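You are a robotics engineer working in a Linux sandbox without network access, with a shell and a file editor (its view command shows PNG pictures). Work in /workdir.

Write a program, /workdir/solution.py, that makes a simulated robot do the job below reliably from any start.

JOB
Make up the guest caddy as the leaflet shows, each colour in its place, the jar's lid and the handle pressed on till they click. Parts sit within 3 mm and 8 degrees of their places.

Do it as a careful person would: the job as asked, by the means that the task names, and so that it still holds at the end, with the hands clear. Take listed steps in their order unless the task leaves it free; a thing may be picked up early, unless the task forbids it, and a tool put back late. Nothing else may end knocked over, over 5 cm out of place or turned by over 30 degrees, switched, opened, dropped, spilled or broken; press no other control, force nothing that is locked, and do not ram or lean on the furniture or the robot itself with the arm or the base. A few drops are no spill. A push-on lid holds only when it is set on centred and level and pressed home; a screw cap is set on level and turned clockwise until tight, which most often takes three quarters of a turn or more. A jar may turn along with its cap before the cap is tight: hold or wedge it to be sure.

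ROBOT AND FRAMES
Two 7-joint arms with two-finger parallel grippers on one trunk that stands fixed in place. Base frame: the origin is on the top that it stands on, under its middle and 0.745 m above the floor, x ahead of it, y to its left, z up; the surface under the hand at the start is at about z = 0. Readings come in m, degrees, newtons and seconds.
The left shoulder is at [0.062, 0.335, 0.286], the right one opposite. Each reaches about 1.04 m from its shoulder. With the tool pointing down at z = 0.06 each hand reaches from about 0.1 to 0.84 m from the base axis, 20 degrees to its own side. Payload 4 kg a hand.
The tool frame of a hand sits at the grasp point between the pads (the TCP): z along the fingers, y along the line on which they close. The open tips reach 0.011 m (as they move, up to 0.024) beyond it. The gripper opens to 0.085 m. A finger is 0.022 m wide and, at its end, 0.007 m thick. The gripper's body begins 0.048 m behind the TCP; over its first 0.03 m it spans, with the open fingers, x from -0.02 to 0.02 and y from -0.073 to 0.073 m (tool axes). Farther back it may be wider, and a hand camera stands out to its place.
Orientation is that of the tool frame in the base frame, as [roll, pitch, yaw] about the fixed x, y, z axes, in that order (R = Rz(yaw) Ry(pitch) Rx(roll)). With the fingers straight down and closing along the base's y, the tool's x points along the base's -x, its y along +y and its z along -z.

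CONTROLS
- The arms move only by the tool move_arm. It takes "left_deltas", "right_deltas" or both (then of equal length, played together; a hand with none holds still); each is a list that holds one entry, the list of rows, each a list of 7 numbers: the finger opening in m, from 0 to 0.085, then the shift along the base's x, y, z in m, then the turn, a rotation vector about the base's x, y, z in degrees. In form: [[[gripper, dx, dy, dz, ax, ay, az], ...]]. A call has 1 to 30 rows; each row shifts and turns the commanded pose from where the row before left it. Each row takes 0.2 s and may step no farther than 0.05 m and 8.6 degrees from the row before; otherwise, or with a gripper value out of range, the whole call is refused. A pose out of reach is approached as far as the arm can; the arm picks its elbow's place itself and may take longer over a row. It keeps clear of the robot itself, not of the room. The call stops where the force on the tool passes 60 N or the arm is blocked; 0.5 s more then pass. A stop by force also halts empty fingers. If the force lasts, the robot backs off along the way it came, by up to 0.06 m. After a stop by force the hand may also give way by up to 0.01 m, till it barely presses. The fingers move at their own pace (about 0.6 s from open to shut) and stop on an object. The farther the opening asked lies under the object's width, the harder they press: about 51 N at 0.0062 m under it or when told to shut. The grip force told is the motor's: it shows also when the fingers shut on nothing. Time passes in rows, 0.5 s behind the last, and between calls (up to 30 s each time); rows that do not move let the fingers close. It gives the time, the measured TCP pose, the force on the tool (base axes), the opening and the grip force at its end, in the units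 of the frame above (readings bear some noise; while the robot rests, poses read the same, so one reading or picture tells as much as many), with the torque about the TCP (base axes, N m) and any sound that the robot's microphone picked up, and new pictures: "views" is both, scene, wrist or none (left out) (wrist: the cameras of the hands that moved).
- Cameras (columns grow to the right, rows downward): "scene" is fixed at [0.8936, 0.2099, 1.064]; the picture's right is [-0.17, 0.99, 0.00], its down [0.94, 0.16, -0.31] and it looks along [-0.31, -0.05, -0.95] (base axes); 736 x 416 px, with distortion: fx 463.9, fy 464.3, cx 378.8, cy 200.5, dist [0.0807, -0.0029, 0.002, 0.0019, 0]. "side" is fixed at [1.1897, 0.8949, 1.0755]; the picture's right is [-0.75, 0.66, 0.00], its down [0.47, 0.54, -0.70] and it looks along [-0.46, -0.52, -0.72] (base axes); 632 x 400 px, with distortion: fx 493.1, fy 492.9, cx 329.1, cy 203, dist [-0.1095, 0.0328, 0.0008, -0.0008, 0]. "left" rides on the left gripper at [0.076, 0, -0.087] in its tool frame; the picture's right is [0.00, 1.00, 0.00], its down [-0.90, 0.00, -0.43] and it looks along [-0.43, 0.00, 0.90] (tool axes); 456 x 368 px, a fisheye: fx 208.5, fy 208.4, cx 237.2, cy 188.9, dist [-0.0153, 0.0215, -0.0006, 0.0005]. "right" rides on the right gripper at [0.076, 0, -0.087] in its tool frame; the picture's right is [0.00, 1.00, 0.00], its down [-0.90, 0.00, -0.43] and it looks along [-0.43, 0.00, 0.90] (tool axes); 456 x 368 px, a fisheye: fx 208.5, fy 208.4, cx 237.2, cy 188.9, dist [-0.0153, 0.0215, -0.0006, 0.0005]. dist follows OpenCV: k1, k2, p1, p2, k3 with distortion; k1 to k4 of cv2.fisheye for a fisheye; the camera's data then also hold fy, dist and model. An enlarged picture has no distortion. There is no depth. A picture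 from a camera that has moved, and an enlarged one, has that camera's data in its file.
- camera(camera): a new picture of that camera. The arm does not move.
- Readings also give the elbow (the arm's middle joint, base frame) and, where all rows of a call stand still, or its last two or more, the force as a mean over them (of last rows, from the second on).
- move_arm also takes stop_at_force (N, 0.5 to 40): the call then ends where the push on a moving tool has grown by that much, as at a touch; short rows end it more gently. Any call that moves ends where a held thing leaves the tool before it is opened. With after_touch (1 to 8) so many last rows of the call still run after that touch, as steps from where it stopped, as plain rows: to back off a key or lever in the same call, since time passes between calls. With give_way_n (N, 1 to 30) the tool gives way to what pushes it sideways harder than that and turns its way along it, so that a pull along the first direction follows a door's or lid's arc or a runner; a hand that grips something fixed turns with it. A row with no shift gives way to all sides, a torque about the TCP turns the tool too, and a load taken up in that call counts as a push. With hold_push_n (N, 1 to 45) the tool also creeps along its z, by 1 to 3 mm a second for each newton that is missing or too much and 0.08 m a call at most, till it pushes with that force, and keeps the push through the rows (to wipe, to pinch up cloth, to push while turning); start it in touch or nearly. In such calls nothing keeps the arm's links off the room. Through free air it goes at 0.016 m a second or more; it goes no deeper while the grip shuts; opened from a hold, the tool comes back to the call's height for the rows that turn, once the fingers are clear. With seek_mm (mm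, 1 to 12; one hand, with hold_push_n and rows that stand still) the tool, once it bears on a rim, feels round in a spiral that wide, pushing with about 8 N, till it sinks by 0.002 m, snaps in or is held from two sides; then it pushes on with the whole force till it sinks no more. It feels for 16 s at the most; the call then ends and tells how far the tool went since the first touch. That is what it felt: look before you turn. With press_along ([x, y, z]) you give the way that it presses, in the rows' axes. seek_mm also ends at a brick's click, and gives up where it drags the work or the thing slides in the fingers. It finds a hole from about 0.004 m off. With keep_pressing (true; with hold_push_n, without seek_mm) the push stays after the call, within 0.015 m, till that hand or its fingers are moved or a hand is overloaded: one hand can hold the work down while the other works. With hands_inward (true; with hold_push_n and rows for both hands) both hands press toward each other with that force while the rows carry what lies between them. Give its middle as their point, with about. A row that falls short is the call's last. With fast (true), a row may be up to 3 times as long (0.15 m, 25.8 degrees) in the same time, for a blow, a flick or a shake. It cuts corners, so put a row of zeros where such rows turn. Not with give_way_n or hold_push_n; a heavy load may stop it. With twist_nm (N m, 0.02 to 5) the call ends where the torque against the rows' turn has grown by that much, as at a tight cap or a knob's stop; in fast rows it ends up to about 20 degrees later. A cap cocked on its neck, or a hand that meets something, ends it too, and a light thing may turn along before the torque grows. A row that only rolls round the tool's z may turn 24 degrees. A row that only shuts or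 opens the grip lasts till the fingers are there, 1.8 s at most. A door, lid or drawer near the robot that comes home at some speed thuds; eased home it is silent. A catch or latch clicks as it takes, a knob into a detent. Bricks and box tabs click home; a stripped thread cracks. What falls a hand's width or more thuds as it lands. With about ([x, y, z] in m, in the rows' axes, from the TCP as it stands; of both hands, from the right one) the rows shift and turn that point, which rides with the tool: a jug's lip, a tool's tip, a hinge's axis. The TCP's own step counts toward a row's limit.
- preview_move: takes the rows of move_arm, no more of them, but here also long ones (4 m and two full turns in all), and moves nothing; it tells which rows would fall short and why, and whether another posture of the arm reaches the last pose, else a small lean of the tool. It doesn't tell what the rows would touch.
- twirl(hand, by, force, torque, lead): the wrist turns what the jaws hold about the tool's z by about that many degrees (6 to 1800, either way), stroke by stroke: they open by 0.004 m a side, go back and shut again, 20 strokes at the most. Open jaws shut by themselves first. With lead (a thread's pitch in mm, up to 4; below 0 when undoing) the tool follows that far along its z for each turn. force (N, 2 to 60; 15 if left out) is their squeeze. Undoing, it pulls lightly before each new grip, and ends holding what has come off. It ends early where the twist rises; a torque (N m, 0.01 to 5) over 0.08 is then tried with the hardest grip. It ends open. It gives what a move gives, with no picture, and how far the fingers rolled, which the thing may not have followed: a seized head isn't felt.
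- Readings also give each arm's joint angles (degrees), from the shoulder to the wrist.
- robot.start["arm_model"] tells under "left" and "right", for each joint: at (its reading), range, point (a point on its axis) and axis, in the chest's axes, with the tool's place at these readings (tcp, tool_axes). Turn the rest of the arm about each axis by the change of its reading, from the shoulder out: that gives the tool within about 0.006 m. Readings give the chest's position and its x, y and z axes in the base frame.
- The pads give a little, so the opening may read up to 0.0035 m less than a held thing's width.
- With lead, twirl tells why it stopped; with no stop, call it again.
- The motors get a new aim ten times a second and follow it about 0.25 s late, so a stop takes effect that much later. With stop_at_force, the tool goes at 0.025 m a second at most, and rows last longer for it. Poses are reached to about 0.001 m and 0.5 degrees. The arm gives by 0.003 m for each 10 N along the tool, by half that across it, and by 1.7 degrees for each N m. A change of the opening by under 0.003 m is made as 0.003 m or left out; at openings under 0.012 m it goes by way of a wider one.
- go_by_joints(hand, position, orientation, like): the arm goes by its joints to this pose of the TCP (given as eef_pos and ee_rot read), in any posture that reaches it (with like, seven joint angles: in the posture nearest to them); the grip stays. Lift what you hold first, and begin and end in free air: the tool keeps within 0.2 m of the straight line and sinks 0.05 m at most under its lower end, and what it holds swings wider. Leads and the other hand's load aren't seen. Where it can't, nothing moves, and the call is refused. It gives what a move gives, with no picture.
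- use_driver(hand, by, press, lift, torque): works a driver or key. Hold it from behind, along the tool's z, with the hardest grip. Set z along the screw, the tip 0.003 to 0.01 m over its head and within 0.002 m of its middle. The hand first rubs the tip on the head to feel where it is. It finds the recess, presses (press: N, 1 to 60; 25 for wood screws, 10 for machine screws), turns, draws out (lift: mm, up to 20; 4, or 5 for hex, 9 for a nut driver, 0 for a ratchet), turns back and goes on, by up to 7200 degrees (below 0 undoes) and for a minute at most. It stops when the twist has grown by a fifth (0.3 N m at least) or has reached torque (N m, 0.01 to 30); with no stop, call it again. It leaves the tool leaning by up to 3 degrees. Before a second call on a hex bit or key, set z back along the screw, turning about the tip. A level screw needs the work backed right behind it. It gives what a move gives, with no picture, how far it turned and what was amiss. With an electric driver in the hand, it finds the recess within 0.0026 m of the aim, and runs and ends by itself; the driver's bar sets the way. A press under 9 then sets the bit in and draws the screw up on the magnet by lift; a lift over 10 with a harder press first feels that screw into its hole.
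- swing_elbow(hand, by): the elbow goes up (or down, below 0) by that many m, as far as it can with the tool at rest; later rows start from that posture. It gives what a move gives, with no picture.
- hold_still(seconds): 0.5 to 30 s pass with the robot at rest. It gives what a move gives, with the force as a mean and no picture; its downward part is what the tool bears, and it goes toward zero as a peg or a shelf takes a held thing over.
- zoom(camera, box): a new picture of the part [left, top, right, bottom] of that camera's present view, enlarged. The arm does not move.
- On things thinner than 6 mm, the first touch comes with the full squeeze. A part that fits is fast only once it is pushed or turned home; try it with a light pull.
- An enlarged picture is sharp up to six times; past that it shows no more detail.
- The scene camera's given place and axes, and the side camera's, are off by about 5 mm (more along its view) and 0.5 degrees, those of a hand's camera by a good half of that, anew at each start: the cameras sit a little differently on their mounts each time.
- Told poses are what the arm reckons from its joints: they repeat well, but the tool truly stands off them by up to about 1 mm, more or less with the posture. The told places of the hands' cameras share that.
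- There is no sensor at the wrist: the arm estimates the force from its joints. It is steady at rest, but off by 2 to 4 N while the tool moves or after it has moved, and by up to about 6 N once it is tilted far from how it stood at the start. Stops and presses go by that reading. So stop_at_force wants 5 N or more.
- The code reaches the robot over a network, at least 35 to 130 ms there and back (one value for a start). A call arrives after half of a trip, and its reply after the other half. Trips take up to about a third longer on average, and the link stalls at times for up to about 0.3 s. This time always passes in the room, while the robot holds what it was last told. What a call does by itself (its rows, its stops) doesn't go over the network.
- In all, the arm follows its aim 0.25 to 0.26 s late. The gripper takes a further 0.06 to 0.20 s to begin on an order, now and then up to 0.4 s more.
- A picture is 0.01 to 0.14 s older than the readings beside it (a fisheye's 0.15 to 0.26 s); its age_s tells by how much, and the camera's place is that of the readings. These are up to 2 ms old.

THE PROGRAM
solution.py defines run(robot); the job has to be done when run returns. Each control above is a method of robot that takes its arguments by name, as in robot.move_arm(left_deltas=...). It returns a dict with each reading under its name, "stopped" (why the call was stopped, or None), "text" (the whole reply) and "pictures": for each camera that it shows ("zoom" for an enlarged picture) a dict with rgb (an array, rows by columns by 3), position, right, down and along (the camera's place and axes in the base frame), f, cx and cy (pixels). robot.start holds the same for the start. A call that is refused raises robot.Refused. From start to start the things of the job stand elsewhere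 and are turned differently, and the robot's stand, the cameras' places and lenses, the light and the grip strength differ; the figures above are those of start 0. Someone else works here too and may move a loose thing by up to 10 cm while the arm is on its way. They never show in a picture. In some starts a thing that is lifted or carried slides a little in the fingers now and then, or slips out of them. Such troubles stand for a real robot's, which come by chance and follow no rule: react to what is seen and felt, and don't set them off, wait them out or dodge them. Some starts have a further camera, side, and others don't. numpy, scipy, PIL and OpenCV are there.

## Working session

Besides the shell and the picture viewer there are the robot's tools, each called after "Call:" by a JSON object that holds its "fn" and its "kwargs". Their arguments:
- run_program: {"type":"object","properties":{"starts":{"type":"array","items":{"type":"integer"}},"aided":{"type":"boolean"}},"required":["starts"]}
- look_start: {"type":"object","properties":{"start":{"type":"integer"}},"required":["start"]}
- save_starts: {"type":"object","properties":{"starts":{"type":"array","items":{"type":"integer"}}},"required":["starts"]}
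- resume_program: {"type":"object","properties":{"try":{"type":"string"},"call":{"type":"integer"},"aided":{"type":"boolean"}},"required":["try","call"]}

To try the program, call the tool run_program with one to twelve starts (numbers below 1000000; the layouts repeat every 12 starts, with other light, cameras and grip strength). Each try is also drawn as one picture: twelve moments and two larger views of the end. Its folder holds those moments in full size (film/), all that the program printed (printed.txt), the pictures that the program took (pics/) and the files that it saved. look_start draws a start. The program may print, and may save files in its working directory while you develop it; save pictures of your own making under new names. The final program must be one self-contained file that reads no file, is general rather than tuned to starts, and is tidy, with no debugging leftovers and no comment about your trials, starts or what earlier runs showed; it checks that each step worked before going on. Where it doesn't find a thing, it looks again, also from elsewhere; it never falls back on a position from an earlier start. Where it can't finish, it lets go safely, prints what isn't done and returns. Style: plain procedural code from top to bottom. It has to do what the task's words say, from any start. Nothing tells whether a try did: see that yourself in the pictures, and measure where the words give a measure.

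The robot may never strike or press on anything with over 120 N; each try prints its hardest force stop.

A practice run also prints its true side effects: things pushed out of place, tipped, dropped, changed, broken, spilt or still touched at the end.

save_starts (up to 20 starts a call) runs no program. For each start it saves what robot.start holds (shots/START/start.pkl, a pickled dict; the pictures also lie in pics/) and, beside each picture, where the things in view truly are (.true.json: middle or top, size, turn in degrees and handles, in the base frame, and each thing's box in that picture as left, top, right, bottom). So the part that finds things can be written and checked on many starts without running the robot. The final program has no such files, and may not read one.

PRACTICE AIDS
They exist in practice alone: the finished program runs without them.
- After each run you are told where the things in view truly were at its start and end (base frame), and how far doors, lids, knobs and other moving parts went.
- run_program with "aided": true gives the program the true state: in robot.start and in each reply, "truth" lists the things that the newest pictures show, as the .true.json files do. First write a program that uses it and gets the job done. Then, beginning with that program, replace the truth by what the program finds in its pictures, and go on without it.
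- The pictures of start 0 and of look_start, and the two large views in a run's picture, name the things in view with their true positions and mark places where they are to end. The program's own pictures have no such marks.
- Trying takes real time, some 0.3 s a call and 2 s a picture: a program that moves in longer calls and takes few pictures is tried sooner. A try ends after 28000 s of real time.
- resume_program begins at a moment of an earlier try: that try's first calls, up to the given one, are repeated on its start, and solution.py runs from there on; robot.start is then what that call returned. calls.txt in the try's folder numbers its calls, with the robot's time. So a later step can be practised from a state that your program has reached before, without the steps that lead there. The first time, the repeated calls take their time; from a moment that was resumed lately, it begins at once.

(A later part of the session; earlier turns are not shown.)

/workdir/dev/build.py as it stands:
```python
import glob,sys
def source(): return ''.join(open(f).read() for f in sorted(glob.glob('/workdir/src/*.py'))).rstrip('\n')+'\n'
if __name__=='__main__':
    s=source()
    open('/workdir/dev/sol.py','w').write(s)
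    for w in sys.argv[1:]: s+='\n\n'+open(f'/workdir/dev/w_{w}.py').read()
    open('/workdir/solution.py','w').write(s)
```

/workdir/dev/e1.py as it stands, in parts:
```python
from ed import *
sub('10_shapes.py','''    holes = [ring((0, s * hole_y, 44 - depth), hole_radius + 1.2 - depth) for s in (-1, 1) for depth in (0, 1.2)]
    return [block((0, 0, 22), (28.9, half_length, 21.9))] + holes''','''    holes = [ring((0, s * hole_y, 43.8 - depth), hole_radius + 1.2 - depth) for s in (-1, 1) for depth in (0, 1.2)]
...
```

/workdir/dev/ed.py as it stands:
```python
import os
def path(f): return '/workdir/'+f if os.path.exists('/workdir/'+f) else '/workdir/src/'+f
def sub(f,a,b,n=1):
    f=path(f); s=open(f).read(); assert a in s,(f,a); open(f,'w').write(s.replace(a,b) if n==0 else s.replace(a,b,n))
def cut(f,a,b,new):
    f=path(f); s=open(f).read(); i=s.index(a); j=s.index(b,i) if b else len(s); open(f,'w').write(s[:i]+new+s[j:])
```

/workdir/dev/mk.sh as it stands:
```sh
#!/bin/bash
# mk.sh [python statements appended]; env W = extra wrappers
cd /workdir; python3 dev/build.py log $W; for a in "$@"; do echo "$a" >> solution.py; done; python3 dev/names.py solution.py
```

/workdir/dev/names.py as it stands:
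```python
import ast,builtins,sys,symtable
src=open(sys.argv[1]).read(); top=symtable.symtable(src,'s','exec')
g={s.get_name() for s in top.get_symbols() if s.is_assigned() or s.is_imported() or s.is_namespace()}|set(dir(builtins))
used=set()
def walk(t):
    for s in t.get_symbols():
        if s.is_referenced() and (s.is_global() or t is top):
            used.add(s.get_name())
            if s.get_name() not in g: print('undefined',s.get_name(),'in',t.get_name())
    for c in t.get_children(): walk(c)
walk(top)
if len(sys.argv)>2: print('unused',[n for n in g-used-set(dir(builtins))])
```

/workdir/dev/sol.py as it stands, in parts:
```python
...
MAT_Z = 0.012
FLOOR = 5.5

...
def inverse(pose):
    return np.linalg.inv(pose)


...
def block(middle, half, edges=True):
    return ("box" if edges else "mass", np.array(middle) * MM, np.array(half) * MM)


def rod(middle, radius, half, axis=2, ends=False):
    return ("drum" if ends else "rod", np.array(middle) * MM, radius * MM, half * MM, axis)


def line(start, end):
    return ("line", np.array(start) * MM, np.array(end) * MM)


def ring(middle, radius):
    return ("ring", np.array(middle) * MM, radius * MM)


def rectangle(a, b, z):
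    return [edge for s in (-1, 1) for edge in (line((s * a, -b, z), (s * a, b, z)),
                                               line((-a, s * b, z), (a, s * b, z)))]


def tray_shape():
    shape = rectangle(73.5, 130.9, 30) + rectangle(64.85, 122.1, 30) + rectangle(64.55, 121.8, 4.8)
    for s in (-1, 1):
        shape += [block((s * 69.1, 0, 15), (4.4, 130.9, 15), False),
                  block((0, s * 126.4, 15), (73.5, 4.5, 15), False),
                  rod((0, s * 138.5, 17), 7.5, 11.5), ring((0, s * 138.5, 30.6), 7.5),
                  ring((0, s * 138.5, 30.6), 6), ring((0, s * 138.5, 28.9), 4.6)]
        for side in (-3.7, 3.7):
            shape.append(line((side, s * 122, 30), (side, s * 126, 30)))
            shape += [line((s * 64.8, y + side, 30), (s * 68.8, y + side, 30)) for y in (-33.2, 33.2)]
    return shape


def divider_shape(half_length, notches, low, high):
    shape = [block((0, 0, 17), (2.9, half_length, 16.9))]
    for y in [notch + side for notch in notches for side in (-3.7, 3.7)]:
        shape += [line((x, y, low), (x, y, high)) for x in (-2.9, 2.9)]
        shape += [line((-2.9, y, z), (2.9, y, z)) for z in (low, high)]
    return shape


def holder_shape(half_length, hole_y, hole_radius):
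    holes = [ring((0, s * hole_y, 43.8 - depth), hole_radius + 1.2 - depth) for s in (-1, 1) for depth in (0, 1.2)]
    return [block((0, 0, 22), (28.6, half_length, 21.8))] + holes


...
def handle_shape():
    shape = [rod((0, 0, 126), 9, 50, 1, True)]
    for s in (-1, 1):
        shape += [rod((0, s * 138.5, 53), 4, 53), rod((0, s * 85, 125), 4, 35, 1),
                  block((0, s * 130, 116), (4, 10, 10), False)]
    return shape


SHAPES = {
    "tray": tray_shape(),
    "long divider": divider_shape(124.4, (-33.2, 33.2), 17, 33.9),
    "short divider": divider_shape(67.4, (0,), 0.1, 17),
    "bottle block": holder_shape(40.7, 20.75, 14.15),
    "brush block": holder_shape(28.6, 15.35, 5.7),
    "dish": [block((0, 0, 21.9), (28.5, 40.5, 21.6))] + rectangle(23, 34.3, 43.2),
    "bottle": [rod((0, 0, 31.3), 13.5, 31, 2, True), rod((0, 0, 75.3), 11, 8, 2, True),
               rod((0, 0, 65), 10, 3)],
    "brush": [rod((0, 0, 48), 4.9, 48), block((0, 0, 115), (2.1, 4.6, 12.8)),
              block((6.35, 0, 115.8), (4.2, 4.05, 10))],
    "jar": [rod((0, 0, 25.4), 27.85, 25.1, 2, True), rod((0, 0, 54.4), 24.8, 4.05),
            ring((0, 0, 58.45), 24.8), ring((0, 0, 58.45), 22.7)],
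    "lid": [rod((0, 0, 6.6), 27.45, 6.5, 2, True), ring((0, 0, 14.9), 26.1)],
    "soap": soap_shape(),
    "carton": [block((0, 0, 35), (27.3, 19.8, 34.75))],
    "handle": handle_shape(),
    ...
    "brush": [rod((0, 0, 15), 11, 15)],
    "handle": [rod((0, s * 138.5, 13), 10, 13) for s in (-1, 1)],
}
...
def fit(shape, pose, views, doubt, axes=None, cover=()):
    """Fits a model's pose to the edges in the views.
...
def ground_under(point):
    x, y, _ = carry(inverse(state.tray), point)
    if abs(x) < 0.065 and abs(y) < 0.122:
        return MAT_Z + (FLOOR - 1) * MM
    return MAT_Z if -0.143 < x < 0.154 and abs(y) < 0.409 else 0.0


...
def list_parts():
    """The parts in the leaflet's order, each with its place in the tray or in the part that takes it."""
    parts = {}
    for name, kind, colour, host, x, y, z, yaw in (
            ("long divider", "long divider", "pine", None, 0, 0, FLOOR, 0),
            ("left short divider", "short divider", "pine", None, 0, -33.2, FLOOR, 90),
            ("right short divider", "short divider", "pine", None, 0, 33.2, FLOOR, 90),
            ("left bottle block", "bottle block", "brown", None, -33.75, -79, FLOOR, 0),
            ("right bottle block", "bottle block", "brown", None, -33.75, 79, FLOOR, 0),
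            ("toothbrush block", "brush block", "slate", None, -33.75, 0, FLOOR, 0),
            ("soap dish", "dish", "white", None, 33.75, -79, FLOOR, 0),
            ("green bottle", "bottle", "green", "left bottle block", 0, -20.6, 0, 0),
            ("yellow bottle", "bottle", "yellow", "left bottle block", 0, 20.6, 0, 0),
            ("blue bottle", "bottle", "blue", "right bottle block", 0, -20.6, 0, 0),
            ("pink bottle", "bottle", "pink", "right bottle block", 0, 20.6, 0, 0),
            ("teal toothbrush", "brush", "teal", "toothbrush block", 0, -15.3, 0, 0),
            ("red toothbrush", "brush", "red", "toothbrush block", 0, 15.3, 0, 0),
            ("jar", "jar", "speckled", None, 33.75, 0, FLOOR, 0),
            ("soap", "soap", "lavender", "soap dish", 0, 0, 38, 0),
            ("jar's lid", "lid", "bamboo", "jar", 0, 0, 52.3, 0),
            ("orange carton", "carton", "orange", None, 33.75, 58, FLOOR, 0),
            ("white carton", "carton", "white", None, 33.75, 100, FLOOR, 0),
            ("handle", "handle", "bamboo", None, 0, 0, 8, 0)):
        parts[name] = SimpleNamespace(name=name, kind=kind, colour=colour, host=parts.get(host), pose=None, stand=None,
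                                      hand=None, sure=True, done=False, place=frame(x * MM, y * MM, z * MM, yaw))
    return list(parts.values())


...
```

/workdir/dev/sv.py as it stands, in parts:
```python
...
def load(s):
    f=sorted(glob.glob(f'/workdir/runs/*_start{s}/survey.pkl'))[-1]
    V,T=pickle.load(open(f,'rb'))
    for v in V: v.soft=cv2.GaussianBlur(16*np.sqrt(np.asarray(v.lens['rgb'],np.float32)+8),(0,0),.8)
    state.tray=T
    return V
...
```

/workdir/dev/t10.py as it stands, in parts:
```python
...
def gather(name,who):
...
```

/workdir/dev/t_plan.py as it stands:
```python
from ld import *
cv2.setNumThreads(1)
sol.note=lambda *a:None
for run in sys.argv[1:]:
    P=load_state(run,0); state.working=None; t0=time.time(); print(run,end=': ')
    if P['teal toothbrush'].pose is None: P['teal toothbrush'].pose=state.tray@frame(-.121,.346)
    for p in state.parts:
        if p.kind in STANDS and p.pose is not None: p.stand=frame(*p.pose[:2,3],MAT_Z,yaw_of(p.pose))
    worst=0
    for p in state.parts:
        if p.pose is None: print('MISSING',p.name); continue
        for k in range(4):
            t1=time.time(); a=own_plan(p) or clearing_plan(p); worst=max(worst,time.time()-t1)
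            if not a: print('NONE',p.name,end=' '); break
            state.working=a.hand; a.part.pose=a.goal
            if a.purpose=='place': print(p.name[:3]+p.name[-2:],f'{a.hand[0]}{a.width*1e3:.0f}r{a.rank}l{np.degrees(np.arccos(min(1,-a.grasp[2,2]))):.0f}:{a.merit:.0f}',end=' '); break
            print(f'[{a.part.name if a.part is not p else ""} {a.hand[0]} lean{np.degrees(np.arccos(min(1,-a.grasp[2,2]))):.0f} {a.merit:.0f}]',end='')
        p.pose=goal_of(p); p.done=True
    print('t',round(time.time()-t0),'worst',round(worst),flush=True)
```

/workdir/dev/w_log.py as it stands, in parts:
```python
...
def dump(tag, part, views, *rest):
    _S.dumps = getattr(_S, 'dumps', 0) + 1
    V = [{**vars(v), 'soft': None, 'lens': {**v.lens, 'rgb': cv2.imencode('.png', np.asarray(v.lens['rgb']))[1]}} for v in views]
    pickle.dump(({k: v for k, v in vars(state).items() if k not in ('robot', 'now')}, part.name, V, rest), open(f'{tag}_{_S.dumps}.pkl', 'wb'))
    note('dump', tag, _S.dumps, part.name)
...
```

```bash
cd /workdir/dev && cp -r ../src src_bak4 && python3 - <<'E'
from ed import *
cut('10_shapes','def tray_shape','def divider_shape','''def tray_shape():
    shape = rectangle(73, 130, 32) + rectangle(64.2, 121.1, 32) + rectangle(64.2, 121.2, FLOOR - 0.3)
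    for s in (-1, 1):
        shape += [block((s * 68.6, 0, 16), (4.4, 130, 16), False),
                  block((0, s * 125.5, 16), (73, 4.5, 16), False),
                  rod((0, s * 137.5, 18), 7.55, 12.5), ring((0, s * 137.5, 32.5), 7.55),
                  ring((0, s * 137.5, 32.5), 5.5), ring((0, s * 137.5, 30.4), 4.4)]
        for side in (-3.7, 3.7):
            shape.append(line((side, s * 121, 32), (side, s * 125, 32)))
            shape += [line((s * 64.2, y + side, 32), (s * 68.2, y + side, 32)) for y in (-33, 33)]
    return shape


''')
sub('10_shapes','FLOOR = 5.5','FLOOR = 6')
sub('10_shapes','shape = [block((0, 0, 17), (2.9, half_length, 16.9))]','shape = [block((0, 0, 17), (3, half_length, 16.8))]')
sub('10_shapes','for side in (-3.7, 3.7)]:\n        shape += [line((x, y, low), (x, y, high)) for x in (-2.9, 2.9)]\n        shape += [line((-2.9, y, z), (2.9, y, z))','for side in (-3.5, 3.5)]:\n        shape += [line((x, y, low), (x, y, high)) for x in (-3, 3)]\n        shape += [line((-3, y, z), (3, y, z))')
sub('10_shapes','divider_shape(124.4, (-33.2, 33.2), 17, 33.9)','divider_shape(124.4, (-33, 33), 17, 33.8)')
sub('10_shapes','43.8 - depth','44 - depth')
sub('10_shapes','[block((0, 0, 22), (28.6, half_length, 21.8))] + holes','[block((0, 0, 21.8), (28.75, half_length, 21.8))] + holes')
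sub('10_shapes','holder_shape(40.7, 20.75, 14.15)','holder_shape(40.85, 20.65, 14.1)')
sub('10_shapes','holder_shape(28.6, 15.35, 5.7)','holder_shape(28.5, 15, 5.5)')
sub('10_shapes','[block((0, 0, 21.9), (28.5, 40.5, 21.6))] + rectangle(23, 34.3, 43.2)','[block((0, 0, 22), (28.5, 40.6, 21.7))] + rectangle(23, 34.2, 43.2)')
sub('10_shapes','rod((0, 0, 31.3), 13.5, 31, 2, True), rod((0, 0, 75.3), 11, 8, 2, True)','rod((0, 0, 31.9), 13.6, 31.1, 2, True), rod((0, 0, 75.4), 10.9, 7.9, 2, True)')
sub('10_shapes','block((0, 0, 115), (2.1, 4.6, 12.8)),\n              block((6.35, 0, 115.8), (4.2, 4.05, 10))','block((0, 0, 114.5), (2.3, 4.7, 13)),\n              block((6.5, 0, 116.5), (4.15, 4.15, 10.1))')
sub('10_shapes','rod((0, 0, 25.4), 27.85, 25.1, 2, True), rod((0, 0, 54.4), 24.8, 4.05),\n            ring((0, 0, 58.45), 24.8), ring((0, 0, 58.45), 22.7)','rod((0, 0, 25.6), 27.75, 25.4, 2, True), rod((0, 0, 54.7), 24.55, 3.8),\n            ring((0, 0, 58.5), 24.55), ring((0, 0, 58.5), 22.5)')
sub('10_shapes','ring((0, 0, 14.9), 26.1)','ring((0, 0, 14.9), 26)')
sub('10_shapes','(27.3, 19.8, 34.75)','(27.35, 19.85, 34.8)')
sub('10_shapes','shape = [rod((0, 0, 126), 9, 50, 1, True)]','shape = [rod((0, 0, 125.6), 8.9, 49.7, 1, True)]')
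sub('10_shapes','rod((0, s * 138.5, 53), 4, 53), rod((0, s * 85, 125), 4, 35, 1)','rod((0, s * 137.4, 53), 3.8, 53), rod((0, s * 85, 125.8), 3.7, 35, 1)')
sub('10_shapes','rod((0, s * 138.5, 13), 10, 13)','rod((0, s * 137.5, 13), 10, 13)')
sub('25_find','abs(x) < 0.065 and abs(y) < 0.122','abs(x) < 0.064 and abs(y) < 0.121')
sub('50_job','33.2,','33,',0)
sub('50_job','33.75','33.5',0)
sub('50_job','79, FLOOR','78.5, FLOOR',0)
sub('50_job','20.6, 0','20.55, 0',0)
sub('50_job','15.3, 0','15, 0',0)
sub('50_job','33.5, 100,','33.5, 99.2,')
sub('50_job','33.5, 58,','33.5, 57.8,')
E
cd .. && dev/mk.sh && cd dev && python3 - <<'E'
import pickle
B=pickle.load(open('ba.pkl','rb')); B.pop('025_start19'); B.pop('025_start20'); pickle.dump(B,open('ba.pkl','wb'))
E
cat > t11.py <<'E'
from t10 import *
import collections
for name in M:
    D=collections.defaultdict(list)
    for F in gather(name,('look_after','measure_host')):
        lp=(inverse(F.tray)@F.T)[:3,3]
        if abs(lp[0])>.06 or abs(lp[1])>.13: continue
        T,s=fit(SHAPES[name],F.T,[F.view],(2,2,3,.3,.3,1),cover=F.cover)
        D[F.step,F.who].append(np.r_[(inverse(F.tray)@T)[:3,3]*1e3,s])
    for k,v in D.items(): print(name,k,len(v),np.median(v,0),np.std(v,0))
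E
timeout 500 python3 t11.py
```

```text
bottle block ('green bottle', 'measure_host') 6 [-33.08 -77.69   6.8    0.95] [0.38 0.5  1.01 0.04]
bottle block ('yellow bottle', 'measure_host') 6 [-32.94 -77.57   6.6    0.9 ] [0.2  0.63 0.72 0.02]
bottle block ('blue bottle', 'measure_host') 6 [-33.38  78.27   6.35   0.9 ] [0.63 0.46 0.4  0.03]
bottle block ('pink bottle', 'measure_host') 5 [-33.21  78.04   6.48   0.92] [0.52 0.73 0.72 0.05]
bottle block ('left bottle block', 'look_after') 6 [-33.08 -77.87   6.66   0.92] [0.35 0.25 0.08 0.04]
bottle block ('right bottle block', 'look_after') 5 [-33.6   77.92   6.49   0.95] [0.44 0.49 0.19 0.02]
brush block ('teal toothbrush', 'measure_host') 5 [-32.99   0.7    5.79   0.97] [0.32 0.54 0.28 0.02]
brush block ('red toothbrush', 'measure_host') 8 [-34.15  -0.04   5.85   0.95] [0.85 0.99 0.52 0.04]
brush block ('toothbrush block', 'look_after') 5 [-33.31   0.61   6.34   0.92] [0.22 0.5  0.2  0.02]
dish ('soap', 'measure_host') 5 [ 33.64 -78.19   6.72   0.92] [0.55 0.57 0.6  0.01]
dish ('soap dish', 'look_after') 4 [ 33.39 -78.28   6.13   0.95] [0.34 0.75 0.32 0.04]
long divider ('long divider', 'look_after') 6 [-0.16  0.65  5.78  0.94] [0.2  0.26 0.18 0.05]
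short divider ('left short divider', 'look_after') 9 [ -0.3  -33.52   5.65   0.94] [0.3  0.74 1.7  0.03]
short divider ('right short divider', 'look_after') 6 [-0.22 32.93  5.38  0.95] [0.53 0.38 0.45 0.03]
bottle ('green bottle', 'look_after') 4 [-32.29 -98.68   6.15   0.89] [0.29 0.51 0.99 0.02]
bottle ('yellow bottle', 'look_after') 4 [-32.3  -57.1    5.72   0.88] [0.59 0.73 0.44 0.08]
bottle ('blue bottle', 'look_after') 4 [-33.64  56.75   5.56   0.89] [0.56 0.59 0.43 0.04]
bottle ('pink bottle', 'look_after') 4 [-33.02  98.43   5.6    0.84] [0.51 0.67 0.33 0.05]
brush ('teal toothbrush', 'look_after') 4 [-32.69 -14.85   6.68   0.94] [0.35 1.06 0.2  0.03]
brush ('red toothbrush', 'look_after') 6 [-33.97  14.68   7.56   0.94] [0.62 1.42 0.84 0.03]
jar ("jar's lid", 'measure_host') 5 [33.34 -0.22  6.62  0.86] [0.59 0.24 0.13 0.02]
jar ('jar', 'look_after') 4 [33.25 -0.42  5.85  0.91] [0.49 0.32 0.16 0.02]
lid ("jar's lid", 'look_after') 8 [33.45  0.03 59.68  0.89] [0.61 0.53 0.62 0.03]
soap ('soap', 'look_after') 4 [ 34.37 -77.93  45.82   0.91] [0.42 0.83 1.14 0.12]
carton ('orange carton', 'look_after') 4 [33.7  57.26  6.5   0.97] [0.39 0.23 0.23 0.02]
carton ('white carton', 'look_after') 4 [33.57 98.88  6.83  0.98] [0.68 0.21 0.19 0.03]
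handle ('handle', 'look_after') 8 [-0.53 -0.19  9.27  0.9 ] [0.53 0.34 0.99 0.04]Traceback (most recent call last):
  File "<stdin>", line 2, in <module>
  File "/workdir/dev/ed.py", line 6, in cut
    f=path(f); s=open(f).read(); i=s.index(a); j=s.index(b,i) if b else len(s); open(f,'w').write(s[:i]+new+s[j:])
                 ~~~~^^^
FileNotFoundError: [Errno 2] No such file or directory: '/workdir/src/10_shapes'
```

```bash
cd /workdir/dev && cat ed.py && sed -i 's/^def path(f):/def path(f):\n    f=f if "." in f else f+".py"\n    return _path(f)\ndef _path(f):/' ed.py && python3 - <<'E'
from ed import *
cut('10_shapes','def tray_shape','def divider_shape','''def tray_shape():
    shape = rectangle(73, 130, 32) + rectangle(64.2, 121.1, 32) + rectangle(64.2, 121.2, FLOOR - 0.3)
    for s in (-1, 1):
        shape += [block((s * 68.6, 0, 16), (4.4, 130, 16), False),
                  block((0, s * 125.5, 16), (73, 4.5, 16), False),
                  rod((0, s * 137.5, 18), 7.55, 12.5), ring((0, s * 137.5, 32.5), 7.55),
                  ring((0, s * 137.5, 32.5), 5.5), ring((0, s * 137.5, 30.4), 4.4)]
        for side in (-3.7, 3.7):
            shape.append(line((side, s * 121, 32), (side, s * 125, 32)))
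            shape += [line((s * 64.2, y + side, 32), (s * 68.2, y + side, 32)) for y in (-33, 33)]
    return shape


''')
sub('10_shapes','FLOOR = 5.5','FLOOR = 6')
sub('10_shapes','shape = [block((0, 0, 17), (2.9, half_length, 16.9))]','shape = [block((0, 0, 17), (3, half_length, 16.8))]')
sub('10_shapes','for side in (-3.7, 3.7)]:\n        shape += [line((x, y, low), (x, y, high)) for x in (-2.9, 2.9)]\n        shape += [line((-2.9, y, z), (2.9, y, z))','for side in (-3.5, 3.5)]:\n        shape += [line((x, y, low), (x, y, high)) for x in (-3, 3)]\n        shape += [line((-3, y, z), (3, y, z))')
sub('10_shapes','divider_shape(124.4, (-33.2, 33.2), 17, 33.9)','divider_shape(124.4, (-33, 33), 17, 33.8)')
sub('10_shapes','43.8 - depth','44 - depth')
sub('10_shapes','[block((0, 0, 22), (28.6, half_length, 21.8))] + holes','[block((0, 0, 21.9), (28.75, half_length, 21.8))] + holes')
sub('10_shapes','holder_shape(40.7, 20.75, 14.15)','holder_shape(40.85, 20.65, 14.1)')
sub('10_shapes','holder_shape(28.6, 15.35, 5.7)','holder_shape(28.5, 15, 5.5)')
sub('10_shapes','[block((0, 0, 21.9), (28.5, 40.5, 21.6))] + rectangle(23, 34.3, 43.2)','[block((0, 0, 22), (28.5, 40.6, 21.7))] + rectangle(23, 34.2, 43.2)')
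sub('10_shapes','rod((0, 0, 31.3), 13.5, 31, 2, True), rod((0, 0, 75.3), 11, 8, 2, True)','rod((0, 0, 31.7), 13.6, 31.1, 2, True), rod((0, 0, 75.4), 10.9, 7.9, 2, True)')
sub('10_shapes','block((0, 0, 115), (2.1, 4.6, 12.8)),\n              block((6.35, 0, 115.8), (4.2, 4.05, 10))','block((0, 0, 114.7), (2.3, 4.7, 13)),\n              block((6.5, 0, 116.6), (4.15, 4.15, 10.1))')
sub('10_shapes','rod((0, 0, 25.4), 27.85, 25.1, 2, True), rod((0, 0, 54.4), 24.8, 4.05),\n            ring((0, 0, 58.45), 24.8), ring((0, 0, 58.45), 22.7)','rod((0, 0, 25.6), 27.75, 25.4, 2, True), rod((0, 0, 54.7), 24.55, 3.8),\n            ring((0, 0, 58.5), 24.55), ring((0, 0, 58.5), 22.5)')
sub('10_shapes','ring((0, 0, 14.9), 26.1)','ring((0, 0, 14.9), 26)')
sub('10_shapes','(27.3, 19.8, 34.75)','(27.35, 19.85, 34.8)')
sub('10_shapes','shape = [rod((0, 0, 126), 9, 50, 1, True)]','shape = [rod((0, 0, 125.6), 8.9, 49.7, 1, True)]')
sub('10_shapes','rod((0, s * 138.5, 53), 4, 53), rod((0, s * 85, 125), 4, 35, 1)','rod((0, s * 137.4, 53), 3.8, 53), rod((0, s * 85, 125.8), 3.7, 35, 1)')
sub('10_shapes','rod((0, s * 138.5, 13), 10, 13)','rod((0, s * 137.5, 13), 10, 13)')
sub('25_find','abs(x) < 0.065 and abs(y) < 0.122','abs(x) < 0.064 and abs(y) < 0.121')
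sub('50_job','33.2,','33,',0)
sub('50_job','33.75','33.5',0)
sub('50_job','79, FLOOR','78.5, FLOOR',0)
sub('50_job','20.6, 0','20.55, 0',0)
sub('50_job','15.3, 0','15, 0',0)
sub('50_job','33.5, 100,','33.5, 99.2,')
sub('50_job','33.5, 58,','33.5, 57.8,')
E
cd .. && dev/mk.sh && cd dev && timeout 500 python3 t11.py; grep -h "felt proud\|put handle\|put jar's\|put soap" ../runs/02[67]_start*/log.txt | cut -c1-120 | head -60
```

```text
import os
def path(f): return '/workdir/'+f if os.path.exists('/workdir/'+f) else '/workdir/src/'+f
def sub(f,a,b,n=1):
    f=path(f); s=open(f).read(); assert a in s,(f,a); open(f,'w').write(s.replace(a,b) if n==0 else s.replace(a,b,n))
def cut(f,a,b,new):
    f=path(f); s=open(f).read(); i=s.index(a); j=s.index(b,i) if b else len(s); open(f,'w').write(s[:i]+new+s[j:])
bottle block ('green bottle', 'measure_host') 6 [-33.19 -77.61   6.33   0.95] [0.38 0.55 0.84 0.04]
bottle block ('yellow bottle', 'measure_host') 6 [-33.08 -77.8    6.04   0.93] [0.2  0.48 0.72 0.03]
bottle block ('blue bottle', 'measure_host') 6 [-33.53  78.39   5.95   0.92] [0.62 0.46 0.28 0.09]
bottle block ('pink bottle', 'measure_host') 5 [-33.29  78.14   5.88   0.91] [0.52 0.75 0.68 0.07]
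bottle block ('left bottle block', 'look_after') 6 [-33.08 -77.65   6.19   0.92] [0.35 0.29 0.07 0.04]
bottle block ('right bottle block', 'look_after') 5 [-33.59  77.73   6.1    0.95] [0.44 0.49 0.19 0.03]
brush block ('teal toothbrush', 'measure_host') 5 [-32.86   0.71   6.05   0.98] [0.3  0.55 0.23 0.02]
brush block ('red toothbrush', 'measure_host') 8 [-34.37   0.02   5.82   0.96] [0.89 0.91 0.28 0.02]
brush block ('toothbrush block', 'look_after') 5 [-33.32   0.75   6.28   0.89] [0.22 0.57 0.17 0.04]
dish ('soap', 'measure_host') 5 [ 33.76 -78.26   6.29   0.9 ] [0.55 0.44 0.69 0.03]
dish ('soap dish', 'look_after') 4 [ 33.41 -78.36   6.12   0.94] [0.39 0.75 0.32 0.01]
long divider ('long divider', 'look_after') 6 [-0.16  0.68  5.88  0.95] [0.2  0.27 0.2  0.05]
short divider ('left short divider', 'look_after') 9 [ -0.38 -33.56   5.66   0.95] [0.3  0.74 1.7  0.03]
short divider ('right short divider', 'look_after') 6 [-0.24 32.89  5.41  0.95] [0.53 0.39 0.45 0.03]
bottle ('green bottle', 'look_after') 4 [-32.15 -98.63   6.18   0.93] [0.29 0.56 0.8  0.02]
bottle ('yellow bottle', 'look_after') 4 [-32.27 -56.95   5.96   0.94] [0.6  0.79 0.37 0.06]
bottle ('blue bottle', 'look_after') 4 [-33.55  56.6    5.74   0.93] [0.56 0.55 0.37 0.06]
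bottle ('pink bottle', 'look_after') 4 [-33.    98.26   5.77   0.87] [0.5  0.64 0.26 0.02]
brush ('teal toothbrush', 'look_after') 4 [-32.64 -14.84   6.29   0.92] [0.37 1.05 0.18 0.06]
brush ('red toothbrush', 'look_after') 6 [-33.94  14.68   7.11   0.96] [0.6  1.43 0.79 0.03]
jar ("jar's lid", 'measure_host') 5 [33.61 -0.22  6.69  0.87] [0.6  0.23 0.14 0.02]
jar ('jar', 'look_after') 4 [33.6  -0.33  6.49  0.91] [0.51 0.32 0.12 0.01]
lid ("jar's lid", 'look_after') 8 [33.49  0.05 59.77  0.88] [0.61 0.52 0.61 0.02]
soap ('soap', 'look_after') 4 [ 34.37 -77.93  45.82   0.91] [0.42 0.83 1.14 0.12]
carton ('orange carton', 'look_after') 4 [33.7  57.12  6.21  0.97] [0.39 0.23 0.22 0.02]
carton ('white carton', 'look_after') 4 [33.57 98.75  6.55  0.98] [0.69 0.11 0.19 0.04]
handle ('handle', 'look_after') 8 [-0.51 -0.19  9.57  0.94] [0.5  0.32 0.9  0.07]
[312] put soap dish short 0.4189 off [ 0.21  0.52  0.42 -0.25  0.31 -0.04] [0.2, 0.1, 2.4]
[340] put soap dish short -0.051 off [ 0.58 -0.01 -0.05 -0.23 -0.13  0.12] [-0.8, 0.5, 4.1]
[574] put soap short 0.0394 off [ 0.41 -0.02  0.04  0.12  0.03 -0.2 ] [-1.6, -0.6, 0.8]
[599] put jar's lid short -0.7775 off [ 0.64 -0.07 -0.78  0.02  0.01  0.11] [-1.6, -0.4, 3.7]
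[629] put jar's lid short 0.4609 off [ 0.63  0.05  0.46 -0.11 -0.12  0.04] [-2.3, -0.1, 6.5]
[783] put handle short -1.8496 off [-0.06 -0.11 -1.85 -0.1  -0.27 -0.12] [-0.9, 0.4, -1.8]
[291] put soap dish short -0.2035 off [ 0.64  0.45 -0.2   0.22  0.18 -0.09] [0.0, -1.5, 5.2]
[563] put soap short 0.361 off [ 0.12  0.11  0.36  0.11 -0.15  0.  ] [-2.8, -2.5, -1.3]
[592] put soap short -0.144 off [ 0.47 -1.09 -0.14 -0.03 -0.07 -0.16] [-1.3, 1.8, 5.7]
[621] put jar's lid short 0.0432 off [ 0.15  0.52  0.04 -0.18  0.02 -0.12] [0.5, 0.8, 5.4]
[727] put handle short 2.5881 off [ 0.03 -0.28  2.59 -0.18 -0.19 -0.01] [-1.2, -0.1, 1.6]
[319] put soap dish short -0.242 off [ 0.04 -0.11 -0.24  0.17  0.27  0.06] [-0.8, 0.4, 1.3]
[350] put soap dish short -0.2546 off [ 0.57 -0.08 -0.25  0.02  0.41  0.1 ] [-0.3, -0.5, 3.3]
[658] put soap short 0.0617 off [ 0.27 -0.26  0.06  0.1  -0.12  0.31] [0.3, 0.0, 2.0]
[692] put soap short -0.2881 off [ 0.94 -0.45 -0.29 -0.15  0.18  0.16] [-0.7, -0.3, 5.2]
[720] put jar's lid short 1.0932 off [ 0.46  0.24  1.09 -0.05  0.3  -0.32] [1.1, 0.4, 3.1]
[831] put handle short 0.492 off [ 0.15 -0.18  0.49  0.09  0.18  0.03] [0.8, -0.1, 5.3]
[297] put soap dish short -0.167 off [ 0.12  0.2  -0.17  0.2   0.07  0.12] [-0.9, 0.5, 2.7]
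[555] put soap short 0.1488 off [ 0.56  0.33  0.15  0.1  -0.3  -0.01] [-1.2, 0.1, 3.3]
[583] put jar's lid short 0.7479 off [-0.32  0.31  0.75 -0.12 -0.06 -0.08] [-3.0, 0.7, 3.8]
[719] put handle short 3.2542 off [ 0.5  -0.3   3.25 -0.13  0.06  0.02] [-2.1, 0.4, 2.1]
[289] put soap dish short -0.8987 slide 13.8423 off [-0.05  0.1  12.94  0.01 -0.1   0.1 ] [-0.2, -1.7, -1.7]
[564] put soap short 0.0917 slide 0.0 off [ 0.06 -0.72  0.09 -0.03  0.22 -0.12] [1.8, -1.2, -0.1]
[596] put soap short -0.737 slide 4.5133 off [ 0.59  0.48  3.78 -0.29 -0.17 -0.19] [0.0, -1.1, -1.0]
[628] put jar's lid short 0.6113 slide 0.0 off [ 0.53 -0.14  0.61 -0.01 -0.32  0.04] [0.4, -1.8, 3.7]
[639] felt proud 1.9402
[730] put handle short 3.6118 slide 0.0 off [ 0.79 -0.97  3.61  0.14  0.06  0.1 ] [-1.9, -0.5, 1.0]
[743] felt proud -0.5973
[309] put soap dish short 0.389 slide 12.7412 off [ 0.05 -0.26 13.13  0.07  0.1  -0.14] [0.0, 2.1, 1.1]
[602] put soap short 0.3991 slide 0.0 off [-0.23  0.35  0.4  -0.07 -0.16  0.32] [1.7, 0.1, 0.8]
[633] put soap short -0.5197 slide 4.0199 off [-0.21  0.2   3.5  -0.15  0.12  0.05] [-1.1, 1.2, 1.3]
[659] put jar's lid short 0.5381 slide 0.0 off [ 0.22  0.39  0.54 -0.06  0.04  0.  ] [-1.8, 0.2, 3.5]
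[675] felt proud 0.6341
[765] put handle short 2.4117 slide 0.0 off [ 0.02 -0.5   2.41  0.21 -0.04 -0.1 ] [0.3, 0.6, 1.1]
[779] felt proud -0.6182
```

```bash
cd /workdir && dev/mk.sh && cd dev && timeout 400 python3 t_plan.py 019_start12 019_start14 019_start17 2>&1 | tail -12
```

```text
019_start12: loner l6r0l0:15 lefer l6r1l0:13 riger l6r0l0:15 lefck l58r0l0:15 rigck l58r4l0:12 toock l58r0l0:15 [ r lean0 13]soash l82r0l0:12 grele r27r0l0:15 yelle l27r0l0:14 [ r lean0 15]blule l27r0l0:15 pinle l27r0l0:14 teash l9r0l0:14 redsh l9r0l0:14 jarar l56r0l0:15 [ r lean0 14]soaap l62r1l0:14 jarid l55r0l0:15 oraon l55r0l0:16 whion l55r0l0:16 hanle l18r0l15:13 t 10 worst 2
019_start14: loner r6r0l0:15 lefer r6r1l0:14 riger l6r0l0:14 lefck l58r0l0:15 rigck l58r2l0:7 toock l58r2l0:14 soash l82r0l0:13 grele l27r0l0:14 [ l lean15 15]yelle l27r0l0:15 blule l27r0l0:16 pinle l27r0l0:15 teash l9r0l0:16 redsh l9r0l0:15 jarar l56r0l0:15 soaap r62r1l0:14 jarid l55r0l0:14 [ l lean15 13]oraon l55r0l0:16 whion l55r0l0:16 hanle l18r0l15:13 t 10 worst 3
019_start17: loner r6r0l0:15 lefer r6r0l0:15 riger l6r0l0:14 lefck l58r0l0:15 rigck l58r4l0:12 toock l58r0l0:15 soash l82r0l0:13 grele l27r0l0:15 yelle l27r1l0:13 blule l27r0l0:16 [ l lean15 15]pinle l27r0l0:15 teash l9r0l0:16 redsh l9r0l0:15 jarar l56r0l0:15 soaap r62r1l0:14 [ l lean15 15]jarid l55r0l0:16 oraon l55r0l0:16 whion l55r0l0:16 hanle r18r0l15:13 t 10 worst 3
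```

Call:
{"fn": "run_program", "kwargs": {"starts": [29,30,31,32,33,34]}}

```text
start 29: the program ran to its end; ended at 1193 s after 737 calls; force stops 0; side effects: none; picture: runs/028_start29/film.png
truly, at the start (base frame, m): long divider middle [0.585, -0.076, 0.029], turned 45.0 degrees; short divider middle [0.361, -0.212, 0.029], turned 45.0 degrees; short divider middle [0.721, 0.148, 0.029], turned 45.0 degrees; bottle block middle [0.277, -0.058, 0.034], turned 45.0 degrees; bottle block middle [0.567, 0.232, 0.034], turned 45.0 degrees; toothbrush block middle [0.206, -0.129, 0.034], turned 45.0 degrees; soap dish middle [0.33, -0.125, 0.034], turned 45.0 degrees; lavender soap middle [0.4, -0.29, 0.023], turned -113.0 degrees; travel shampoo bottle middle [0.272, -0.254, 0.054], turned -49.0 degrees; travel conditioner bottle middle [0.702, 0.289, 0.054], turned 145.0 degrees; travel body wash bottle middle [0.195, -0.201, 0.054], turned -110.0 degrees; travel lotion bottle middle [0.329, -0.322, 0.054], turned 169.0 degrees; travel toothbrush middle [0.659, 0.337, 0.076], turned 45.0 degrees; travel toothbrush middle [0.728, 0.335, 0.076], turned 45.0 degrees; bath cap carton middle [0.629, 0.293, 0.047], turned 45.0 degrees; nail kit carton middle [0.621, 0.165, 0.047], turned 45.0 degrees
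truly, at the end (base frame, m): long divider middle [0.498, 0.011, 0.035], turned 45.0 degrees; short divider middle [0.475, -0.012, 0.035], turned 135.0 degrees; short divider middle [0.522, 0.034, 0.035], turned -45.0 degrees; bottle block middle [0.419, -0.022, 0.04], turned 46.0 degrees; bottle block middle [0.531, 0.089, 0.04], turned 45.0 degrees; toothbrush block middle [0.474, 0.034, 0.04], turned 45.0 degrees; soap dish middle [0.466, -0.069, 0.04], turned 45.0 degrees; lavender soap middle [0.466, -0.07, 0.067], turned -135.0 degrees; travel shampoo bottle middle [0.405, -0.037, 0.06], turned -48.0 degrees; travel conditioner bottle middle [0.434, -0.007, 0.06], turned 146.0 degrees; travel body wash bottle middle [0.517, 0.074, 0.06], turned -108.0 degrees; travel lotion bottle middle [0.545, 0.103, 0.06], turned 173.0 degrees; travel toothbrush middle [0.466, 0.021, 0.082], turned 45.0 degrees; travel toothbrush middle [0.487, 0.043, 0.082], turned 45.0 degrees; bath cap carton middle [0.564, 0.027, 0.053], turned 45.0 degrees; nail kit carton middle [0.592, 0.058, 0.053], turned 45.0 degrees

start 30: the program ran to its end; ended at 1224 s after 791 calls; force stops 0; side effects: none; picture: runs/028_start30/film.png
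truly, at the start (base frame, m): long divider middle [0.55, -0.041, 0.029], turned 45.0 degrees; short divider middle [0.325, -0.177, 0.029], turned 45.0 degrees; short divider middle [0.686, 0.184, 0.029], turned 45.0 degrees; bottle block middle [0.242, -0.023, 0.034], turned 45.0 degrees; bottle block middle [0.532, 0.267, 0.034], turned 45.0 degrees; toothbrush block middle [0.171, -0.093, 0.034], turned 45.0 degrees; soap dish middle [0.295, -0.09, 0.034], turned 45.0 degrees; lavender soap middle [0.378, -0.209, 0.023], turned 45.0 degrees; travel shampoo bottle middle [0.161, -0.168, 0.054], turned 1.0 degrees; travel conditioner bottle middle [0.73, 0.327, 0.054], turned -147.0 degrees; travel body wash bottle middle [0.318, -0.236, 0.054], turned 119.0 degrees; travel lotion bottle middle [0.231, -0.127, 0.054], turned 11.0 degrees; travel toothbrush middle [0.624, 0.372, 0.076], turned 45.0 degrees; travel toothbrush middle [0.693, 0.371, 0.076], turned 45.0 degrees; bath cap carton middle [0.593, 0.329, 0.047], turned 45.0 degrees; nail kit carton middle [0.694, 0.12, 0.047], turned -46.0 degrees
truly, at the end (base frame, m): long divider middle [0.463, 0.046, 0.035], turned 45.0 degrees; short divider middle [0.441, 0.022, 0.035], turned -45.0 degrees; short divider middle [0.487, 0.07, 0.035], turned -45.0 degrees; bottle block middle [0.384, 0.014, 0.04], turned 45.0 degrees; bottle block middle [0.496, 0.125, 0.04], turned 45.0 degrees; toothbrush block middle [0.44, 0.072, 0.04], turned 45.0 degrees; soap dish middle [0.432, -0.033, 0.04], turned -135.0 degrees; lavender soap middle [0.432, -0.034, 0.067], turned 45.0 degrees; travel shampoo bottle middle [0.37, 0.0, 0.06], turned 4.0 degrees; travel conditioner bottle middle [0.399, 0.029, 0.06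], turned -104.0 degrees; travel body wash bottle middle [0.481, 0.111, 0.06], turned 119.0 degrees; travel lotion bottle middle [0.51, 0.14, 0.06], turned 10.0 degrees; travel toothbrush middle [0.432, 0.058, 0.082], turned 45.0 degrees; travel toothbrush middle [0.452, 0.081, 0.082], turned 45.0 degrees; bath cap carton middle [0.528, 0.063, 0.053], turned 45.0 degrees; nail kit carton middle [0.557, 0.093, 0.053], turned -135.0 degrees

start 31: the program ran to its end; ended at 416 s after 236 calls; force stops 0; side effects: none; picture: runs/028_start31/film.png
truly, at the start (base frame, m): long divider middle [0.668, 0.21, 0.029], turned 90.0 degrees; short divider middle [0.605, -0.045, 0.029], turned 90.0 degrees; short divider middle [0.605, 0.465, 0.029], turned 90.0 degrees; bottle block middle [0.437, 0.005, 0.034], turned 90.0 degrees; bottle block middle [0.437, 0.415, 0.034], turned 90.0 degrees; toothbrush block middle [0.602, -0.171, 0.034], turned -110.0 degrees; soap dish middle [0.522, -0.005, 0.034], turned 90.0 degrees; lavender soap middle [0.66, -0.083, 0.023], turned 73.0 degrees; travel shampoo bottle middle [0.52, -0.185, 0.054], turned 163.0 degrees; travel conditioner bottle middle [0.555, 0.579, 0.054], turned 122.0 degrees; travel body wash bottle middle [0.479, -0.119, 0.054], turned 125.0 degrees; travel lotion bottle middle [0.525, -0.095, 0.054], turned 90.0 degrees; travel toothbrush middle [0.428, 0.554, 0.076], turned 90.0 degrees; travel toothbrush middle [0.478, 0.602, 0.076], turned 90.0 degrees; bath cap carton middle [0.516, 0.402, 0.047], turned 130.0 degrees; nail kit carton middle [0.671, 0.527, 0.047], turned -114.0 degrees
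truly, at the end (base frame, m): long divider middle [0.545, 0.21, 0.035], turned 90.0 degrees; short divider middle [0.546, 0.177, 0.035], turned -180.0 degrees; short divider middle [0.546, 0.243, 0.035], turned 180.0 degrees; bottle block middle [0.512, 0.131, 0.04], turned 90.0 degrees; bottle block middle [0.671, 0.064, 0.047], turned 94.0 degrees; toothbrush block middle [0.602, -0.171, 0.034], turned -110.0 degrees; soap dish middle [0.522, -0.005, 0.034], turned 90.0 degrees; lavender soap middle [0.66, -0.083, 0.023], turned 73.0 degrees; travel shampoo bottle middle [0.52, -0.185, 0.054], turned 163.0 degrees; travel conditioner bottle middle [0.555, 0.579, 0.054], turned 122.0 degrees; travel body wash bottle middle [0.479, -0.119, 0.054], turned 125.0 degrees; travel lotion bottle middle [0.525, -0.095, 0.054], turned 90.0 degrees; travel toothbrush middle [0.428, 0.554, 0.076], turned 90.0 degrees; travel toothbrush middle [0.478, 0.602, 0.076], turned 90.0 degrees; bath cap carton middle [0.516, 0.402, 0.047], turned 130.0 degrees; nail kit carton middle [0.671, 0.527, 0.047], turned -114.0 degrees
Stopped: there is no way to take the right bottle block
Not done: right bottle block, toothbrush block, soap dish, green bottle, yellow bottle, blue bottle, pink bottle, teal toothbrush, red toothbrush, jar, soap, jar's lid, orange carton, white carton, handle

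start 32: the program ran to its end; ended at 1152 s after 712 calls; force stops 0; side effects: none; picture: runs/028_start32/film.png
truly, at the start (base frame, m): long divider middle [0.668, 0.21, 0.029], turned 90.0 degrees; short divider middle [0.605, -0.045, 0.029], turned 90.0 degrees; short divider middle [0.605, 0.465, 0.029], turned 90.0 degrees; bottle block middle [0.437, 0.005, 0.034], turned 90.0 degrees; bottle block middle [0.437, 0.415, 0.034], turned 90.0 degrees; toothbrush block middle [0.457, -0.091, 0.034], turned -88.0 degrees; soap dish middle [0.522, -0.005, 0.034], turned 90.0 degrees; lavender soap middle [0.528, -0.18, 0.023], turned 149.0 degrees; travel shampoo bottle middle [0.687, -0.146, 0.054], turned -48.0 degrees; travel conditioner bottle middle [0.566, 0.595, 0.054], turned -85.0 degrees; travel body wash bottle middle [0.408, -0.153, 0.054], turned 125.0 degrees; travel lotion bottle middle [0.652, -0.095, 0.054], turned 178.0 degrees; travel toothbrush middle [0.428, 0.554, 0.076], turned 90.0 degrees; travel toothbrush middle [0.478, 0.602, 0.076], turned 90.0 degrees; bath cap carton middle [0.437, 0.502, 0.047], turned 90.0 degrees; nail kit carton middle [0.56, 0.429, 0.047], turned -179.0 degrees
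truly, at the end (base frame, m): long divider middle [0.545, 0.21, 0.035], turned 90.0 degrees; short divider middle [0.545, 0.177, 0.035], turned 180.0 degrees; short divider middle [0.546, 0.243, 0.035], turned 0.0 degrees; bottle block middle [0.512, 0.13, 0.04], turned 91.0 degrees; bottle block middle [0.512, 0.289, 0.04], turned 90.0 degrees; toothbrush block middle [0.51, 0.21, 0.04], turned -90.0 degrees; soap dish middle [0.579, 0.131, 0.04], turned 90.0 degrees; lavender soap middle [0.579, 0.131, 0.067], turned 92.0 degrees; travel shampoo bottle middle [0.512, 0.11, 0.06], turned -48.0 degrees; travel conditioner bottle middle [0.512, 0.151, 0.06], turned -86.0 degrees; travel body wash bottle middle [0.513, 0.268, 0.06], turned 127.0 degrees; travel lotion bottle middle [0.512, 0.309, 0.06], turned 177.0 degrees; travel toothbrush middle [0.514, 0.195, 0.082], turned 90.0 degrees; travel toothbrush middle [0.512, 0.224, 0.082], turned 91.0 degrees; bath cap carton middle [0.579, 0.268, 0.053], turned 90.0 degrees; nail kit carton middle [0.579, 0.309, 0.053], turned -90.0 degrees

start 33: the program ran to its end; ended at 1170 s after 751 calls; force stops 0; side effects: none; picture: runs/028_start33/film.png
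truly, at the start (base frame, m): long divider middle [0.668, 0.21, 0.029], turned 90.0 degrees; short divider middle [0.605, -0.045, 0.029], turned 90.0 degrees; short divider middle [0.605, 0.465, 0.029], turned 90.0 degrees; bottle block middle [0.437, 0.005, 0.034], turned 90.0 degrees; bottle block middle [0.437, 0.415, 0.034], turned 90.0 degrees; toothbrush block middle [0.46, -0.09, 0.034], turned -1.0 degrees; soap dish middle [0.522, -0.005, 0.034], turned 90.0 degrees; lavender soap middle [0.67, -0.085, 0.023], turned -88.0 degrees; travel shampoo bottle middle [0.513, -0.171, 0.054], turned 9.0 degrees; travel conditioner bottle middle [0.619, 0.601, 0.054], turned -84.0 degrees; travel body wash bottle middle [0.362, -0.166, 0.014], turned -88.0 degrees; travel lotion bottle middle [0.613, -0.147, 0.054], turned -30.0 degrees; travel toothbrush middle [0.428, 0.554, 0.076], turned 90.0 degrees; travel toothbrush middle [0.478, 0.602, 0.076], turned 90.0 degrees; bath cap carton middle [0.65, 0.538, 0.047], turned 171.0 degrees; nail kit carton middle [0.665, 0.388, 0.047], turned 92.0 degrees
truly, at the end (base frame, m): long divider middle [0.545, 0.21, 0.035], turned 90.0 degrees; short divider middle [0.545, 0.177, 0.035], turned -180.0 degrees; short divider middle [0.546, 0.243, 0.035], turned 0.0 degrees; bottle block middle [0.51, 0.132, 0.04], turned 90.0 degrees; bottle block middle [0.513, 0.289, 0.04], turned 90.0 degrees; toothbrush block middle [0.51, 0.208, 0.04], turned -90.0 degrees; soap dish middle [0.579, 0.132, 0.04], turned 90.0 degrees; lavender soap middle [0.58, 0.133, 0.067], turned -89.0 degrees; travel shampoo bottle middle [0.51, 0.111, 0.06], turned 11.0 degrees; travel conditioner bottle middle [0.51, 0.152, 0.06], turned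 -84.0 degrees; travel body wash bottle middle [0.513, 0.269, 0.06], turned 73.0 degrees; travel lotion bottle middle [0.514, 0.309, 0.06], turned -26.0 degrees; travel toothbrush middle [0.513, 0.193, 0.082], turned 90.0 degrees; travel toothbrush middle [0.513, 0.223, 0.082], turned 90.0 degrees; bath cap carton middle [0.579, 0.267, 0.053], turned 90.0 degrees; nail kit carton middle [0.579, 0.309, 0.053], turned 90.0 degrees

start 34: the program ran to its end; ended at 1145 s after 719 calls; force stops 0; side effects: none; picture: runs/028_start34/film.png
truly, at the start (base frame, m): long divider middle [0.668, 0.21, 0.029], turned 90.0 degrees; short divider middle [0.605, -0.045, 0.029], turned 90.0 degrees; short divider middle [0.605, 0.465, 0.029], turned 90.0 degrees; bottle block middle [0.437, 0.005, 0.034], turned 90.0 degrees; bottle block middle [0.437, 0.415, 0.034], turned 90.0 degrees; toothbrush block middle [0.437, -0.095, 0.034], turned 90.0 degrees; soap dish middle [0.522, -0.005, 0.034], turned 90.0 degrees; lavender soap middle [0.687, -0.092, 0.023], turned 106.0 degrees; travel shampoo bottle middle [0.553, -0.162, 0.054], turned -78.0 degrees; travel conditioner bottle middle [0.681, 0.546, 0.054], turned -112.0 degrees; travel body wash bottle middle [0.437, -0.172, 0.054], turned 90.0 degrees; travel lotion bottle middle [0.525, -0.095, 0.054], turned 90.0 degrees; travel toothbrush middle [0.428, 0.554, 0.076], turned 90.0 degrees; travel toothbrush middle [0.478, 0.602, 0.076], turned 90.0 degrees; bath cap carton middle [0.437, 0.502, 0.047], turned 90.0 degrees; nail kit carton middle [0.522, 0.406, 0.047], turned 90.0 degrees
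truly, at the end (base frame, m): long divider middle [0.546, 0.21, 0.035], turned 90.0 degrees; short divider middle [0.546, 0.177, 0.035], turned 180.0 degrees; short divider middle [0.545, 0.243, 0.035], turned 180.0 degrees; bottle block middle [0.512, 0.132, 0.04], turned 90.0 degrees; bottle block middle [0.512, 0.289, 0.04], turned 90.0 degrees; toothbrush block middle [0.51, 0.21, 0.04], turned 90.0 degrees; soap dish middle [0.579, 0.131, 0.04], turned 90.0 degrees; lavender soap middle [0.579, 0.131, 0.067], turned 90.0 degrees; travel shampoo bottle middle [0.513, 0.111, 0.06], turned -77.0 degrees; travel conditioner bottle middle [0.513, 0.153, 0.06], turned -115.0 degrees; travel body wash bottle middle [0.513, 0.268, 0.06], turned 91.0 degrees; travel lotion bottle middle [0.512, 0.31, 0.06], turned 88.0 degrees; travel toothbrush middle [0.513, 0.195, 0.082], turned 90.0 degrees; travel toothbrush middle [0.514, 0.224, 0.082], turned 90.0 degrees; bath cap carton middle [0.579, 0.268, 0.053], turned 90.0 degrees; nail kit carton middle [0.579, 0.309, 0.053], turned 90.0 degrees
```

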